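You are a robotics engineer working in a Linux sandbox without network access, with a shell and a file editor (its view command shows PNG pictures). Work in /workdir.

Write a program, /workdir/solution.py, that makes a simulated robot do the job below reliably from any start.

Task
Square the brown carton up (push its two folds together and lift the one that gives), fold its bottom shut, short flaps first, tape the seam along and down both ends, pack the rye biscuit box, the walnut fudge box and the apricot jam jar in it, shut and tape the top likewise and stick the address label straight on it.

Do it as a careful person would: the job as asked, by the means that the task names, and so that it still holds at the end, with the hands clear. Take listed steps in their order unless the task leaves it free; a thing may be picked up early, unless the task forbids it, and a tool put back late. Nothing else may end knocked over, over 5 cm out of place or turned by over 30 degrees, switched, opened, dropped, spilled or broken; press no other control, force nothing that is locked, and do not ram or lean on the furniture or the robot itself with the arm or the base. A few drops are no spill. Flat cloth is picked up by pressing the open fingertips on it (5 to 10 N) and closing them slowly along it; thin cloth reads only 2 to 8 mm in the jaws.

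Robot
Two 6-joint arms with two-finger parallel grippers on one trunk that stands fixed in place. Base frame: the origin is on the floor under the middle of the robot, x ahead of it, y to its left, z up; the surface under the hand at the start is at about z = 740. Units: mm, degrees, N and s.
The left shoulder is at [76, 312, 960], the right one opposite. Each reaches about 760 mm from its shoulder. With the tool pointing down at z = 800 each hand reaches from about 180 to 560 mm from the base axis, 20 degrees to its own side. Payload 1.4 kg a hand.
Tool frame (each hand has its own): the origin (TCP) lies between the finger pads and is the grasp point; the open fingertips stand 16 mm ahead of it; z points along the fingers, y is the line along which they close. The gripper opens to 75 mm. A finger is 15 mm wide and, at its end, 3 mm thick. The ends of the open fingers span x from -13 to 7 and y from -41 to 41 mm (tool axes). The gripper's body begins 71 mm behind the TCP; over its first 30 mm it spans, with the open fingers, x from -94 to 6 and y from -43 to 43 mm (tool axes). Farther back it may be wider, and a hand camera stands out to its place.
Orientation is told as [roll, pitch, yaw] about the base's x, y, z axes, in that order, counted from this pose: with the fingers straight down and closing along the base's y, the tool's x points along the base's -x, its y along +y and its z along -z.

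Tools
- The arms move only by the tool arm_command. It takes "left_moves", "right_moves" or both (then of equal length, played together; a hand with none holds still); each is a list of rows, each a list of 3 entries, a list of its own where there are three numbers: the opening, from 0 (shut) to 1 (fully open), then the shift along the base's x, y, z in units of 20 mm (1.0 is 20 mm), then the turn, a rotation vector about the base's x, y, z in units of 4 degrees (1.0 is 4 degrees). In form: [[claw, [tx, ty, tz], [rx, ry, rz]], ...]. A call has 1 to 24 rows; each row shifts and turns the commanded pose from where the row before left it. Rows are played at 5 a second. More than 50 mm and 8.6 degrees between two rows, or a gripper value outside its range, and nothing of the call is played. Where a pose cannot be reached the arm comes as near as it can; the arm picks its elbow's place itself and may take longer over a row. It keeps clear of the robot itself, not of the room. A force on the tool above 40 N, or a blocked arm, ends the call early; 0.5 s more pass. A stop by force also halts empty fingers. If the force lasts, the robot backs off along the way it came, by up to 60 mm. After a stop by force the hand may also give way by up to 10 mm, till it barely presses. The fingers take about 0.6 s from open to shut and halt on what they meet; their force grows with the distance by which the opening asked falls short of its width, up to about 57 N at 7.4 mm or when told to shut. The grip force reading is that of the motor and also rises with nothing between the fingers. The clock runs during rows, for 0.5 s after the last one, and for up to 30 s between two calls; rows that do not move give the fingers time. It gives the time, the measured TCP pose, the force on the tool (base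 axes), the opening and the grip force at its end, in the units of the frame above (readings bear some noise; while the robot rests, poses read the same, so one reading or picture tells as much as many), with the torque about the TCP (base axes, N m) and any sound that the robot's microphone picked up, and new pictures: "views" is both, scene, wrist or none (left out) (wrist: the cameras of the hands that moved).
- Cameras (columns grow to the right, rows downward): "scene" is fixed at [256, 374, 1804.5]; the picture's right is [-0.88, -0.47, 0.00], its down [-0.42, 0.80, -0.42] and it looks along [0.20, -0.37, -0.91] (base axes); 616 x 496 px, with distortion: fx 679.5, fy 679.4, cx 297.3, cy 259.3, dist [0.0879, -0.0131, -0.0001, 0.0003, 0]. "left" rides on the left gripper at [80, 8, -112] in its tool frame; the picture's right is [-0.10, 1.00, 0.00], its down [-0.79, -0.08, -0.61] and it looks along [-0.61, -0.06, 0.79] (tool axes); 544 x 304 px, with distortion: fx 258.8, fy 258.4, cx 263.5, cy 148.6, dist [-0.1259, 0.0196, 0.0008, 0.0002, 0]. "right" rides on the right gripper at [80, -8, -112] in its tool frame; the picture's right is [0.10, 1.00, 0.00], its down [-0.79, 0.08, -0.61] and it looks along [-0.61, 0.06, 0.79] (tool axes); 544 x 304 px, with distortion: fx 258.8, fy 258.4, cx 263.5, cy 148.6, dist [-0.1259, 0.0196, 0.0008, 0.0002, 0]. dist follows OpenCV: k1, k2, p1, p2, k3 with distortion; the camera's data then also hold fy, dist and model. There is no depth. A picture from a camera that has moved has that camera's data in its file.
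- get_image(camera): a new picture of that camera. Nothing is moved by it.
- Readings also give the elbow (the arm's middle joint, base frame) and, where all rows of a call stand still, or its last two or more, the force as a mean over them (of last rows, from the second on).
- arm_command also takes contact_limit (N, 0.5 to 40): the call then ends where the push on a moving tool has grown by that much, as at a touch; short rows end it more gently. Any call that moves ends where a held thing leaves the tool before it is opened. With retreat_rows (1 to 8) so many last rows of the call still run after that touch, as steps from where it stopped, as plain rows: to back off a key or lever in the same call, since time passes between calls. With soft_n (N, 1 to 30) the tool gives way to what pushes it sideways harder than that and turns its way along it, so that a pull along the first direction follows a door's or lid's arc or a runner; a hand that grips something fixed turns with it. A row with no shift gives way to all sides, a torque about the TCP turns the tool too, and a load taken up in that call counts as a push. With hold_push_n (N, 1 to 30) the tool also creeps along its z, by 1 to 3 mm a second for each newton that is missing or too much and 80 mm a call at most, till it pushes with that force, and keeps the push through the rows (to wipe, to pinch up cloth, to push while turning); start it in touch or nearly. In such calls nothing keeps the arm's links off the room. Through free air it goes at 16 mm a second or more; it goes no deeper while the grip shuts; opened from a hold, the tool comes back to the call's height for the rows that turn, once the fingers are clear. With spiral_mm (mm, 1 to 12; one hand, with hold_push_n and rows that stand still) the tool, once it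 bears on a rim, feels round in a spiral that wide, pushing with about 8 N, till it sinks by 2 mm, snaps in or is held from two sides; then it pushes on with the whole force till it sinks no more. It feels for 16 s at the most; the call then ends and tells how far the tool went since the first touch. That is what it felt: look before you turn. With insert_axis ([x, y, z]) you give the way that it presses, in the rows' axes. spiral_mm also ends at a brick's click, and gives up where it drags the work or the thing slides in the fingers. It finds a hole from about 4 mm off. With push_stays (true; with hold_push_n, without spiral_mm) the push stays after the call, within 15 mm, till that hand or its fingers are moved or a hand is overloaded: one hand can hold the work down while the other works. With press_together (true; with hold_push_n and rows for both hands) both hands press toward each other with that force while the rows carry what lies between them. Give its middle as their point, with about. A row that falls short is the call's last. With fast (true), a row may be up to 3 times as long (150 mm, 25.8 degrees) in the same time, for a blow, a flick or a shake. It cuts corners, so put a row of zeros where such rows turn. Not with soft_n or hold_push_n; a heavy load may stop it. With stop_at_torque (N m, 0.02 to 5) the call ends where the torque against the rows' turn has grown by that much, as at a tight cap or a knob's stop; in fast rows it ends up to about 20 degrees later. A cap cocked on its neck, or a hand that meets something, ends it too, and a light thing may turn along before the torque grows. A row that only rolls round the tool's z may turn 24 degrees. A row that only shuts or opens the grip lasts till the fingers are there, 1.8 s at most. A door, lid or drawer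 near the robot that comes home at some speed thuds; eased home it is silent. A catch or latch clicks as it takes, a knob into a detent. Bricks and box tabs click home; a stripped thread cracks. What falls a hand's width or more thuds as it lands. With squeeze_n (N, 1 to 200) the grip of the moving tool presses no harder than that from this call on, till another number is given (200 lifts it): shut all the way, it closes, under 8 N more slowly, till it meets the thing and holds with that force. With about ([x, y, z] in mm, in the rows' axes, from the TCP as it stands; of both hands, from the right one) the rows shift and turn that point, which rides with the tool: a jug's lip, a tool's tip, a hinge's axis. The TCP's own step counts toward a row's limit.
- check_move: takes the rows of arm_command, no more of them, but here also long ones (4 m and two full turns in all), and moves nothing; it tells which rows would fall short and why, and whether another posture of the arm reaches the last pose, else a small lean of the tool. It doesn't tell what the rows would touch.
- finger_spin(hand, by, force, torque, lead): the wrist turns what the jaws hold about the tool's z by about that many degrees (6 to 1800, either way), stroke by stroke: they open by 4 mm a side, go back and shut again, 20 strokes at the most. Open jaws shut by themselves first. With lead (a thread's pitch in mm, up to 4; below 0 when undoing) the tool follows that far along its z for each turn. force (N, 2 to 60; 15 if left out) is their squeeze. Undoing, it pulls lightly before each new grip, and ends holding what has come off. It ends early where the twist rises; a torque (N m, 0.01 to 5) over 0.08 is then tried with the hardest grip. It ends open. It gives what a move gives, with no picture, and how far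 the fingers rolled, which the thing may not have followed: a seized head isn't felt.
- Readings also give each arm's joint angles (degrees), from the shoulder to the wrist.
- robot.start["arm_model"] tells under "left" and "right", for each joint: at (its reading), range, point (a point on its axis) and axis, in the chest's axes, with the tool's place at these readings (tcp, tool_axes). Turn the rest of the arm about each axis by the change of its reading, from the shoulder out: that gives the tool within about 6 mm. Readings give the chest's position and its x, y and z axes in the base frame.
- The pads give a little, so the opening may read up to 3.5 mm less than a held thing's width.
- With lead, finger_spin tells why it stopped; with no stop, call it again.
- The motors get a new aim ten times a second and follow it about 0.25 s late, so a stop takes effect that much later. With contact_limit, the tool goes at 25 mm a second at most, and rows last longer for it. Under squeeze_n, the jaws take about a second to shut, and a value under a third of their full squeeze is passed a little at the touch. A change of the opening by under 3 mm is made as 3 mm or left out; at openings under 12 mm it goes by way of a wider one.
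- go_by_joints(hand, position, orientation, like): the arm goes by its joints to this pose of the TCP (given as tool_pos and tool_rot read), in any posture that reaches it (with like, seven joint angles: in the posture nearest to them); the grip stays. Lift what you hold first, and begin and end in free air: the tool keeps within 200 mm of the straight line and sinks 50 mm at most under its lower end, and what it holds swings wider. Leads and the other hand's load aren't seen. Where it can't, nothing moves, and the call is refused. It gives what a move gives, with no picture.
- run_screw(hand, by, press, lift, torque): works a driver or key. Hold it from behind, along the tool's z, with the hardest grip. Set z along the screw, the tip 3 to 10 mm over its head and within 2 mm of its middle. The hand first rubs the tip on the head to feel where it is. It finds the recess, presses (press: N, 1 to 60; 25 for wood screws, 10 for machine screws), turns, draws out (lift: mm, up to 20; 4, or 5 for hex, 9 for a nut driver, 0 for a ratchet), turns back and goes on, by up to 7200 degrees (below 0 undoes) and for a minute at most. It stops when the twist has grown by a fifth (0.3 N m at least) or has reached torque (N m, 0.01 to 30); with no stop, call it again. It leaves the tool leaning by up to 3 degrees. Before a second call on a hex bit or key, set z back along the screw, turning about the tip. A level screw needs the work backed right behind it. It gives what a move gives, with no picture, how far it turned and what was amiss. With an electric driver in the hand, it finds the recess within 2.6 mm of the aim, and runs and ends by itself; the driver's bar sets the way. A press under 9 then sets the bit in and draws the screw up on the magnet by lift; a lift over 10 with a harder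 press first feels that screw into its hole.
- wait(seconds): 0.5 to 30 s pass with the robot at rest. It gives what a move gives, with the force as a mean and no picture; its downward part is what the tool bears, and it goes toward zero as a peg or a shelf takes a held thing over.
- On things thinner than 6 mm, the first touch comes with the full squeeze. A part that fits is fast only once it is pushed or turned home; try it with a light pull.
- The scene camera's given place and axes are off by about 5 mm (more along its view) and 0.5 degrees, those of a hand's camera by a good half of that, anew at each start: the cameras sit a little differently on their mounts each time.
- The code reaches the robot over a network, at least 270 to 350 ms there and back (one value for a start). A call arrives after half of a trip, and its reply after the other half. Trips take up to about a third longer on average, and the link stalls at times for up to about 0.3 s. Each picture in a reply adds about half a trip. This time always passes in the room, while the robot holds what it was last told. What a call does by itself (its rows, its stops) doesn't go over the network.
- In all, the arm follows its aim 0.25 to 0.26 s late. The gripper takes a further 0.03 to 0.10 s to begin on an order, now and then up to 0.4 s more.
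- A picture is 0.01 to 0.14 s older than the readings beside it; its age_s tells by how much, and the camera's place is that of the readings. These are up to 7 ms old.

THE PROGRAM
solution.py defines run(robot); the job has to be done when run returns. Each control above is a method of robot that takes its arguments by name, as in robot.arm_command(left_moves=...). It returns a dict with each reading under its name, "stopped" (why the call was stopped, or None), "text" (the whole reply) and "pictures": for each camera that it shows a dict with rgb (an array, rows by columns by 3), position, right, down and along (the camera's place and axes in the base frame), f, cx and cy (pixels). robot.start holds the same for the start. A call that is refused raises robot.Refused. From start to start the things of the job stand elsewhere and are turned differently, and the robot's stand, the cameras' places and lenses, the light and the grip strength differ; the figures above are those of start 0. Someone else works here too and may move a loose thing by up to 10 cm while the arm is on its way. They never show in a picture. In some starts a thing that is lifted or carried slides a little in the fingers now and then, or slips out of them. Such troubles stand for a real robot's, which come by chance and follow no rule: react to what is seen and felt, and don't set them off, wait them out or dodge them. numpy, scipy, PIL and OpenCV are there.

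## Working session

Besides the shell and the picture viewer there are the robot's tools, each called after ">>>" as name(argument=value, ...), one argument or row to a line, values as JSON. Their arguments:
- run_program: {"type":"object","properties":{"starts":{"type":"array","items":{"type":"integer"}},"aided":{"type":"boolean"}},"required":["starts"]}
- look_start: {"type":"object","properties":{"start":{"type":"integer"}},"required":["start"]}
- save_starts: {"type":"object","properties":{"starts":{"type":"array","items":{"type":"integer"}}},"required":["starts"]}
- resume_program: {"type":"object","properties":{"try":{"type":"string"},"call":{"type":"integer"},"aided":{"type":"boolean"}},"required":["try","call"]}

Start 0 reads:
time_s: 0.0
left_tool_pos: [325.0, 526.2, 957.2]
left_tool_rot: [0.7, -0.1, 0.3]
left_ft_force: [-0.5, 0.0, 0.6]
left_wrist_torque: [-0.04, 0.03, 0.03]
left_finger_gap: 75.0
left_grip_force: 0.1
left_joint angles: [-36.0, 24.4, 0.0, 80.1, 75.1, 90.6, -35.7]
left_elbow: [164.1, 375.8, 1200.0]
right_tool_pos: [354.4, -172.5, 957.1]
right_tool_rot: [0.3, 0.1, 0.3]
right_ft_force: [-0.4, 0.3, -0.8]
right_wrist_torque: [-0.01, 0.04, 0.01]
right_finger_gap: 75.0
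right_grip_force: 0.1
right_joint angles: [20.5, 19.9, 0.0, 86.4, 73.7, 89.7, 20.2]
right_elbow: [163.0, -261.1, 1207.9]
chest position: [-0.1, -0.1, 960.0]
chest axes: [[1.0, 0.0, 0.0], [0.0, 1.0, 0.0], [0.0, 0.0, 1.0]]
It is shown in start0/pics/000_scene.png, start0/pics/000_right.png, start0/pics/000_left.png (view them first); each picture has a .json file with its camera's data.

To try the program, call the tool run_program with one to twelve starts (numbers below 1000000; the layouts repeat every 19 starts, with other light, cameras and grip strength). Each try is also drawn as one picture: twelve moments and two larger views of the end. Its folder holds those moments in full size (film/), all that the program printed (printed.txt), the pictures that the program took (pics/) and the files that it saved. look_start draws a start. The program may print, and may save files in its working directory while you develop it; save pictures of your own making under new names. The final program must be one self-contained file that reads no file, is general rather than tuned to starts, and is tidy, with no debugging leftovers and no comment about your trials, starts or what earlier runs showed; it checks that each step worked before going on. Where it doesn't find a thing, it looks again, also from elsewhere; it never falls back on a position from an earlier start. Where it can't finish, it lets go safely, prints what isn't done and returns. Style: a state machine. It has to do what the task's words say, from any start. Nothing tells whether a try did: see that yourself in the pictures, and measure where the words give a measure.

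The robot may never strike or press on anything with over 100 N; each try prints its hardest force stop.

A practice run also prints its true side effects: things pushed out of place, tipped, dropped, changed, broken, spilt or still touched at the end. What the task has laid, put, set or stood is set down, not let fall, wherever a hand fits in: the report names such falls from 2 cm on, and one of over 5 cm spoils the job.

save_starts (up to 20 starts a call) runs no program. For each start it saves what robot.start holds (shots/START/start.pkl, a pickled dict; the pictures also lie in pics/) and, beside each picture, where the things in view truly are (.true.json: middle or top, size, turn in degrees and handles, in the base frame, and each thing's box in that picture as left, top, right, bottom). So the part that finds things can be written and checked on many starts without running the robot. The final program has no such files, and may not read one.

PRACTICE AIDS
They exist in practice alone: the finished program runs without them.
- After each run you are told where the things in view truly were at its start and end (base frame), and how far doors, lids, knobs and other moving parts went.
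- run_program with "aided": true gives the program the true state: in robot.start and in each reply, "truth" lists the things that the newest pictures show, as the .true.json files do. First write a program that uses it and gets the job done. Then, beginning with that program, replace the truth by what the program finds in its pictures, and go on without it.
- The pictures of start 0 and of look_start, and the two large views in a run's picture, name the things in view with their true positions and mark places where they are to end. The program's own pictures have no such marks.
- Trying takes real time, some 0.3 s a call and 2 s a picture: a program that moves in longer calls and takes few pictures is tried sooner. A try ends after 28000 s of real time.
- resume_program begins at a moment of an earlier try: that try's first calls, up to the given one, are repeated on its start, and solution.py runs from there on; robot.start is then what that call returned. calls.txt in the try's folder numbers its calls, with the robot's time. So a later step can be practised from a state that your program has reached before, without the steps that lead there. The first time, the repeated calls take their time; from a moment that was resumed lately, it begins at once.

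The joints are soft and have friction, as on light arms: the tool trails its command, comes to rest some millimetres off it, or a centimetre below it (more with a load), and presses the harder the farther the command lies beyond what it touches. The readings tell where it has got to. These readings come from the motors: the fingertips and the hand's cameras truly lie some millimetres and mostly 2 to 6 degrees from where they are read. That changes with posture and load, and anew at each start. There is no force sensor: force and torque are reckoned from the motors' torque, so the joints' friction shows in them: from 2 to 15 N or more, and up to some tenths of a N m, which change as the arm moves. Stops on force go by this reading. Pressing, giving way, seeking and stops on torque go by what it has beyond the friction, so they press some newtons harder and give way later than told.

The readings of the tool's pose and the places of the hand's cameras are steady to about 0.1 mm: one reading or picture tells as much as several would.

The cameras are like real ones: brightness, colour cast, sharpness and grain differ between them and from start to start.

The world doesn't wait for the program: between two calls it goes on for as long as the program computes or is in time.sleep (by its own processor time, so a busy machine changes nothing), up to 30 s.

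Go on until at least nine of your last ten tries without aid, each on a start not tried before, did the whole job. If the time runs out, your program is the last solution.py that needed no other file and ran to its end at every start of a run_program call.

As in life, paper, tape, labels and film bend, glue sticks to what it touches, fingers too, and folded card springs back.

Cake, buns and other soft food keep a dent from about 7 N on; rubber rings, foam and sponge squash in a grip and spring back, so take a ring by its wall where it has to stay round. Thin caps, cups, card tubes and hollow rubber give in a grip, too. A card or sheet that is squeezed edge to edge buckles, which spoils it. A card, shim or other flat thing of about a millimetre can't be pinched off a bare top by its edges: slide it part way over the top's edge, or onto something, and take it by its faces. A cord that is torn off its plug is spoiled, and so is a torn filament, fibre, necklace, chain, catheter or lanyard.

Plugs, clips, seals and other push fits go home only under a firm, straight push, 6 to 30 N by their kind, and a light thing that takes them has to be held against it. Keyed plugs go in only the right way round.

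```bash
cd /workdir; ls -laR . | head -50; cat start0/pics/*.json; nproc; free -g; python3 -V
```

```text
.:
total 16
drwxr-xr-x  4 agent agent 4096 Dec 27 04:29 .
drwxr-xr-x 22 root  root  4096 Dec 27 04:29 ..
drwxr-xr-x  2 agent agent 4096 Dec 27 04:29 pics
drwxr-xr-x  3 agent agent 4096 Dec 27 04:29 start0

./pics:
total 8
drwxr-xr-x 2 agent agent 4096 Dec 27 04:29 .
drwxr-xr-x 4 agent agent 4096 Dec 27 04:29 ..

./start0:
total 12
drwxr-xr-x 3 agent agent 4096 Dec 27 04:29 .
drwxr-xr-x 4 agent agent 4096 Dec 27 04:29 ..
drwxr-xr-x 2 agent agent 4096 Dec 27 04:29 pics

./start0/pics:
total 988
drwxr-xr-x 2 agent agent   4096 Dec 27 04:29 .
drwxr-xr-x 3 agent agent   4096 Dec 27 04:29 ..
-rw-r--r-- 1 agent agent    273 Jan  1  1970 000_left.json
-rw-r--r-- 1 agent agent 222953 Jan  1  1970 000_left.png
-rw-r--r-- 1 agent agent    273 Jan  1  1970 000_right.json
-rw-r--r-- 1 agent agent 260650 Jan  1  1970 000_right.png
-rw-r--r-- 1 agent agent    276 Jan  1  1970 000_scene.json
-rw-r--r-- 1 agent agent 500445 Jan  1  1970 000_scene.png
{"position": [244.6, 533.0, 1069.2], "right": [0.0927, 0.9956, 0.0137], "down": [0.7876, -0.0817, 0.6108], "along": [0.6092, -0.0459, -0.7916], "f": 258.8, "cx": 263.5, "cy": 148.6, "fy": 258.4, "dist": [-0.1259, 0.0196, 0.0008, 0.0002, 0], "model": "radial", "age_s": 0.1}{"position": [275.1, -181.1, 1068.5], "right": [-0.103, 0.9947, 0.0063], "down": [0.7882, 0.0778, 0.6104], "along": [0.6067, 0.0679, -0.792], "f": 258.8, "cx": 263.5, "cy": 148.6, "fy": 258.4, "dist": [-0.1259, 0.0196, 0.0008, 0.0002, 0], "model": "radial", "age_s": 0.115}{"position": [256.0, 374.0, 1804.5], "right": [-0.8839, -0.4677, 0.0], "down": [-0.4243, 0.8019, -0.4207], "along": [0.1967, -0.3718, -0.9072], "f": 679.5, "cx": 297.3, "cy": 259.3, "fy": 679.4, "dist":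 [0.0879, -0.0131, -0.0001, 0.0003, 0], "model": "radial", "age_s": 0.087}2
               total        used        free      shared  buff/cache   available
Mem:               3           0           3           0           0           3
Swap:              0           0           0
Python 3.13.15
```

View /workdir/start0/pics/000_scene.png

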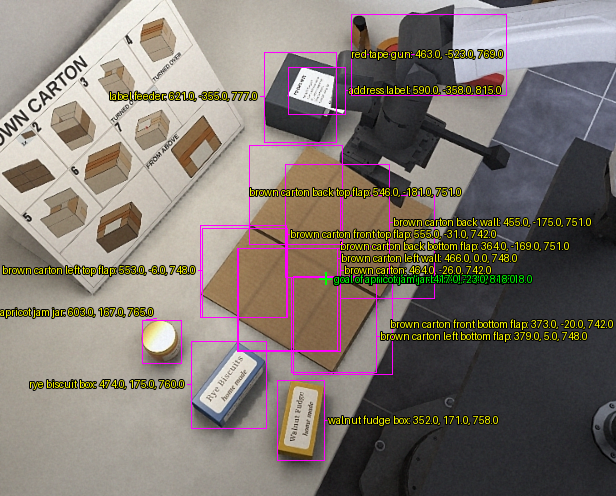

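View /workdir/start0/pics/000_right.png

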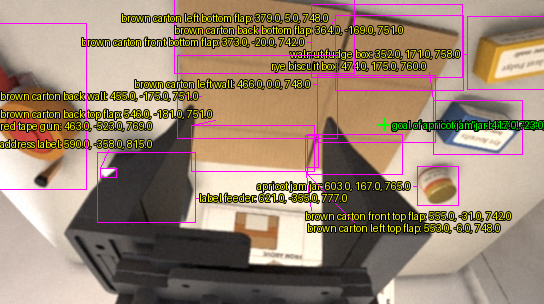

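View /workdir/start0/pics/000_left.png

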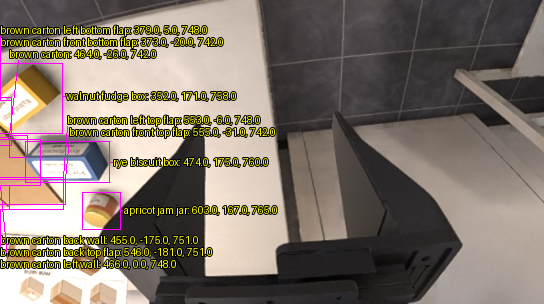

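>>> save_starts(
  starts=[0,1,2,3,4,5,6,7,8,9,10,11,12,13,14,15,16,17,18],
)

```text
shots/0: start.pkl, pics/000_scene.true.json, pics/000_right.true.json, pics/000_left.true.json
shots/1: start.pkl, pics/000_scene.true.json, pics/000_right.true.json, pics/000_left.true.json
shots/2: start.pkl, pics/000_scene.true.json, pics/000_right.true.json, pics/000_left.true.json
shots/3: start.pkl, pics/000_scene.true.json, pics/000_right.true.json, pics/000_left.true.json
shots/4: start.pkl, pics/000_scene.true.json, pics/000_right.true.json, pics/000_left.true.json
shots/5: start.pkl, pics/000_scene.true.json, pics/000_right.true.json, pics/000_left.true.json
shots/6: start.pkl, pics/000_scene.true.json, pics/000_right.true.json, pics/000_left.true.json
shots/7: start.pkl, pics/000_scene.true.json, pics/000_right.true.json, pics/000_left.true.json
shots/8: start.pkl, pics/000_scene.true.json, pics/000_right.true.json, pics/000_left.true.json
shots/9: start.pkl, pics/000_scene.true.json, pics/000_right.true.json, pics/000_left.true.json
shots/10: start.pkl, pics/000_scene.true.json, pics/000_right.true.json, pics/000_left.true.json
shots/11: start.pkl, pics/000_scene.true.json, pics/000_right.true.json, pics/000_left.true.json
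shots/12: start.pkl, pics/000_scene.true.json, pics/000_right.true.json, pics/000_left.true.json
shots/13: start.pkl, pics/000_scene.true.json, pics/000_right.true.json, pics/000_left.true.json
shots/14: start.pkl, pics/000_scene.true.json, pics/000_right.true.json, pics/000_left.true.json
shots/15: start.pkl, pics/000_scene.true.json, pics/000_right.true.json, pics/000_left.true.json
shots/16: start.pkl, pics/000_scene.true.json, pics/000_right.true.json, pics/000_left.true.json
shots/17: start.pkl, pics/000_scene.true.json, pics/000_right.true.json, pics/000_left.true.json
shots/18: start.pkl, pics/000_scene.true.json, pics/000_right.true.json, pics/000_left.true.json
```

```bash
cd /workdir; ls -R shots/0; cat shots/0/pics/000_scene.true.json; python3 -c "
import pickle
d=pickle.load(open('shots/0/start.pkl','rb'))
for k,v in d.items():
    if k=='pictures':
        for c,p in v.items(): print(c,{a:(b if a!='rgb' else b.shape) for a,b in p.items()})
    else: print(k,':',v)
"
```

```text
shots/0:
pics
start.pkl

shots/0/pics:
000_left.json
000_left.png
000_left.true.json
000_right.json
000_right.png
000_right.true.json
000_scene.json
000_scene.png
000_scene.true.json
{"time_s": 0.0, "things": [{"name": "brown carton", "centre": [464.0, -26.0, 742.0], "size": [200.0, 106.0, 4.0], "yaw": -94.0, "tilt": 0, "foot_top_z": [740.0, 743.0], "box": [237, 248, 340, 351]}, {"name": "rye biscuit box", "centre": [474.0, 175.0, 760.0], "size": [115.0, 55.0, 40.0], "yaw": -97.0, "tilt": 0, "foot_top_z": [740.0, 780.0], "box": [191, 341, 266, 428]}, {"name": "brown carton inside", "top": [417.0, -23.0, 818.0], "size": [188.0, 138.0], "yaw": -94.0}, {"name": "walnut fudge box", "centre": [352.0, 171.0, 758.0], "size": [105.0, 52.0, 36.0], "yaw": -72.0, "tilt": 0, "foot_top_z": [740.0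, 776.0], "box": [277, 380, 324, 460]}, {"name": "apricot jam jar", "centre": [603.0, 167.0, 765.0], "size": [54.0, 54.0, 50.0], "yaw": -63.0, "tilt": 0, "foot_top_z": [740.0, 790.0], "box": [142, 320, 181, 363]}, {"name": "address label", "centre": [590.0, -358.0, 815.0], "size": [70.0, 105.0, 0.0], "yaw": -83.0, "tilt": 0, "foot_top_z": [814.0, 816.0], "box": [288, 67, 345, 114]}, {"name": "brown carton back bottom flap", "centre": [364.0, -169.0, 751.0], "handles": [[332.0, -200.0, 751.0]], "moves": "turns", "axis": [-0.06, -1.0, 0.0], "pivot": [402.0, -172.0, 751.0], "now": 0.0, "shut_open": [90.0, 0.0], "box": [340, 195, 434, 298]}, {"name": "brown carton back wall", "centre": [455.0, -175.0, 751.0], "moves": "turns", "axis": [-1.0, 0.06, 0.0], "pivot": [448.0, -275.0, 749.0], "now": 178.0, "shut_open": [90.0, 0.0], "box": [285, 164, 389, 277]}, {"name": "brown carton front bottom flap", "centre": [373.0, -20.0, 742.0], "handles": [[345.0, 14.0, 742.0]], "moves": "turns", "axis": [0.06, 1.0, 0.0], "pivot": [411.0, -22.0, 742.0], "now": 0.0, "shut_open": [90.0, 0.0], "box": [293, 276, 392, 374]}, {"name": "brown carton left bottom flap", "centre": [379.0, 5.0, 748.0], "handles": [[347.0, -17.0, 749.0]], "moves": "turns", "axis": [-0.06, -1.0, 0.03], "pivot": [417.0, 3.0, 748.0], "now": 0.0, "shut_open": [90.0, 0.0], "box": [291, 277, 376, 372]}, {"name": "brown carton back top flap", "centre": [546.0, -181.0, 751.0], "handles": [[576.0, -183.0, 751.0]], "moves": "turns", "axis": [0.06, 1.0, 0.0], "pivot": [508.0, -178.0, 751.0], "now": 0.0, "shut_open": [90.0, 0.0], "box": [249, 145, 342, 244]}, {"name": "brown carton left wall", "centre": [466.0, 0.0, 748.0], "moves": "turns", "axis": [-1.0, 0.06, 0.0], "pivot": [461.0, -75.0, 749.0], "now": 2.0, "shut_open": [90.0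, 0.0], "box": [238, 248, 337, 350]}, {"name": "brown carton front top flap", "centre": [555.0, -31.0, 742.0], "handles": [[585.0, -33.0, 742.0]], "moves": "turns", "axis": [-0.06, -1.0, 0.0], "pivot": [517.0, -29.0, 742.0], "now": 0.0, "shut_open": [90.0, 0.0], "box": [200, 225, 286, 317]}, {"name": "brown carton left top flap", "centre": [553.0, -6.0, 748.0], "handles": [[583.0, -8.0, 748.0]], "moves": "turns", "axis": [0.06, 1.0, -0.03], "pivot": [515.0, -4.0, 748.0], "now": 0.0, "shut_open": [90.0, 0.0], "box": [202, 228, 287, 317]}, {"name": "label feeder", "centre": [621.0, -355.0, 777.0], "size": [120.0, 118.0, 75.0], "yaw": -83.0, "tilt": 0, "foot_top_z": [740.0, 815.0], "box": [264, 52, 336, 142]}, {"name": "red tape gun", "centre": [463.0, -523.0, 769.0], "size": [307.0, 125.0, 58.0], "yaw": 8.0, "tilt": 0, "foot_top_z": [740.0, 798.0], "handles": [[373.0, -553.0, 769.0]], "box": [351, 14, 506, 95]}]}stopped : None
text : time_s: 0.0
left_tool_pos: [325.0, 526.2, 957.2]
left_tool_rot: [0.7, -0.1, 0.3]
left_ft_force: [-0.5, 0.0, 0.6]
left_wrist_torque: [-0.04, 0.03, 0.03]
left_finger_gap: 75.0
left_grip_force: 0.1
left_joint angles: [-36.0, 24.4, 0.0, 80.1, 75.1, 90.6, -35.7]
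left_elbow: [164.1, 375.8, 1200.0]
right_tool_pos: [354.4, -172.5, 957.1]
right_tool_rot: [0.3, 0.1, 0.3]
right_ft_force: [-0.4, 0.3, -0.8]
right_wrist_torque: [-0.01, 0.04, 0.01]
right_finger_gap: 75.0
right_grip_force: 0.1
right_joint angles: [20.5, 19.9, 0.0, 86.4, 73.7, 89.7, 20.2]
right_elbow: [163.0, -261.1, 1207.9]
chest position: [-0.1, -0.1, 960.0]
chest axes: [[1.0, 0.0, 0.0], [0.0, 1.0, 0.0], [0.0, 0.0, 1.0]]
time_s : 0.0
left_tool_pos : [325.0, 526.2, 957.2]
left_tool_rot : [0.7, -0.1, 0.3]
left_ft_force : [-0.5, 0.0, 0.6]
left_wrist_torque : [-0.04, 0.03, 0.03]
left_finger_gap : 75.0
left_grip_force : 0.1
left_joint angles : [-36.0, 24.4, 0.0, 80.1, 75.1, 90.6, -35.7]
left_elbow : [164.1, 375.8, 1200.0]
right_tool_pos : [354.4, -172.5, 957.1]
right_tool_rot : [0.3, 0.1, 0.3]
right_ft_force : [-0.4, 0.3, -0.8]
right_wrist_torque : [-0.01, 0.04, 0.01]
right_finger_gap : 75.0
right_grip_force : 0.1
right_joint angles : [20.5, 19.9, 0.0, 86.4, 73.7, 89.7, 20.2]
right_elbow : [163.0, -261.1, 1207.9]
chest position : [-0.1, -0.1, 960.0]
chest axes : [[1.0, 0.0, 0.0], [0.0, 1.0, 0.0], [0.0, 0.0, 1.0]]
scene {'position': array([ 256. ,  374. , 1804.5]), 'right': array([-0.8839, -0.4677,  0.    ]), 'down': array([-0.4243,  0.8019, -0.4207]), 'along': array([ 0.1967, -0.3718, -0.9072]), 'f': 679.5, 'cx': 297.3, 'cy': 259.3, 'fy': 679.4, 'dist': array([ 0.0879, -0.0131, -0.0001,  0.0003,  0.    ]), 'model': 'radial', 'age_s': 0.087, 'rgb': (496, 616, 3)}
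right {'position': array([ 275.1, -181.1, 1068.5]), 'right': array([-0.103 ,  0.9947,  0.0063]), 'down': array([0.7882, 0.0778, 0.6104]), 'along': array([ 0.6067,  0.0679, -0.792 ]), 'f': 258.8, 'cx': 263.5, 'cy': 148.6, 'fy': 258.4, 'dist': array([-0.1259,  0.0196,  0.0008,  0.0002,  0.    ]), 'model': 'radial', 'age_s': 0.115, 'rgb': (304, 544, 3)}
left {'position': array([ 244.6,  533. , 1069.2]), 'right': array([0.0927, 0.9956, 0.0137]), 'down': array([ 0.7876, -0.0817,  0.6108]), 'along': array([ 0.6092, -0.0459, -0.7916]), 'f': 258.8, 'cx': 263.5, 'cy': 148.6, 'fy': 258.4, 'dist': array([-0.1259,  0.0196,  0.0008,  0.0002,  0.    ]), 'model': 'radial', 'age_s': 0.1, 'rgb': (304, 544, 3)}
arm_model : {'left': {'at': [-36.0, 24.37, 0.0, 80.06, 75.11, 90.55, -35.74], 'range': [[-148.0, 173.0], [-88.0, 118.0], [0.0, 0.0], [2.0, 175.0], [-88.0, 88.0], [2.0, 178.0], [-118.0, 118.0]], 'point': [[60.0, 300.0, -40.9], [76.2, 311.7, 0.0], [76.2, 311.7, 0.0], [164.3, 375.8, 240.5], [368.4, 524.0, 237.5], [400.8, 547.6, 163.8], [368.9, 524.8, 128.2]], 'axis': [[0.0, 0.0, -1.0], [-0.5878, 0.809, 0.0], [0.0, 0.0, 0.0], [-0.5878, 0.809, 0.0], [-0.5878, 0.809, 0.0], [0.809, 0.5878, 0.008], [-0.0008, -0.0126, 0.9999]], 'slides': [False, False, False, False, False, False, False], 'tcp': [325.0, 526.3, -2.8], 'tool_axes': [[-1.0, -0.0045, -0.0009], [-0.0046, 0.9999, 0.0125], [0.0008, 0.0126, -0.9999]]}, 'right': {'at': [20.55, 19.87, 0.0, 86.4, 73.71, 89.71, 20.23], 'range': [[-148.0, 173.0], [-88.0, 118.0], [0.0, 0.0], [2.0, 175.0], [-88.0, 88.0], [2.0, 178.0], [-118.0, 118.0]], 'point': [[60.0, -300.0, -40.9], [78.7, -293.0, 0.0], [78.7, -293.0, 0.0], [162.7, -261.5, 248.3], [398.7, -173.0, 237.3], [435.7, -159.2, 163.3], [398.7, -172.9, 128.0]], 'axis': [[0.0, 0.0, 1.0], [-0.351,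 0.9364, 0.0], [0.0, 0.0, 0.0], [-0.351, 0.9364, 0.0], [-0.351, 0.9364, 0.0], [-0.9364, -0.351, -0.0004], [-0.0014, 0.0048, -1.0]], 'slides': [False, False, False, False, False, False, False], 'tcp': [354.5, -172.5, -3.0], 'tool_axes': [[-1.0, -0.0056, 0.0013], [-0.0056, 1.0, 0.0048], [-0.0014, 0.0048, -1.0]]}}
```

```bash
cd /workdir; mkdir -p dev v; python3 -c "
from PIL import Image
im=Image.open('shots/0/pics/000_scene.png'); im.resize((im.width*2,im.height*2),Image.LANCZOS).save('v/a.png')
W=Image.new('RGB',(616*3,496*3))
for i in range(9):
    W.paste(Image.open(f'shots/{i+1}/pics/000_scene.png').resize((616,496)),((i%3)*616,(i//3)*496))
W.save('v/b.png')
for i in range(9):
    W.paste(Image.open(f'shots/{i+10}/pics/000_scene.png').resize((616,496)),((i%3)*616,(i//3)*496))
W.save('v/c.png')
"
```

```text
(no output)
```

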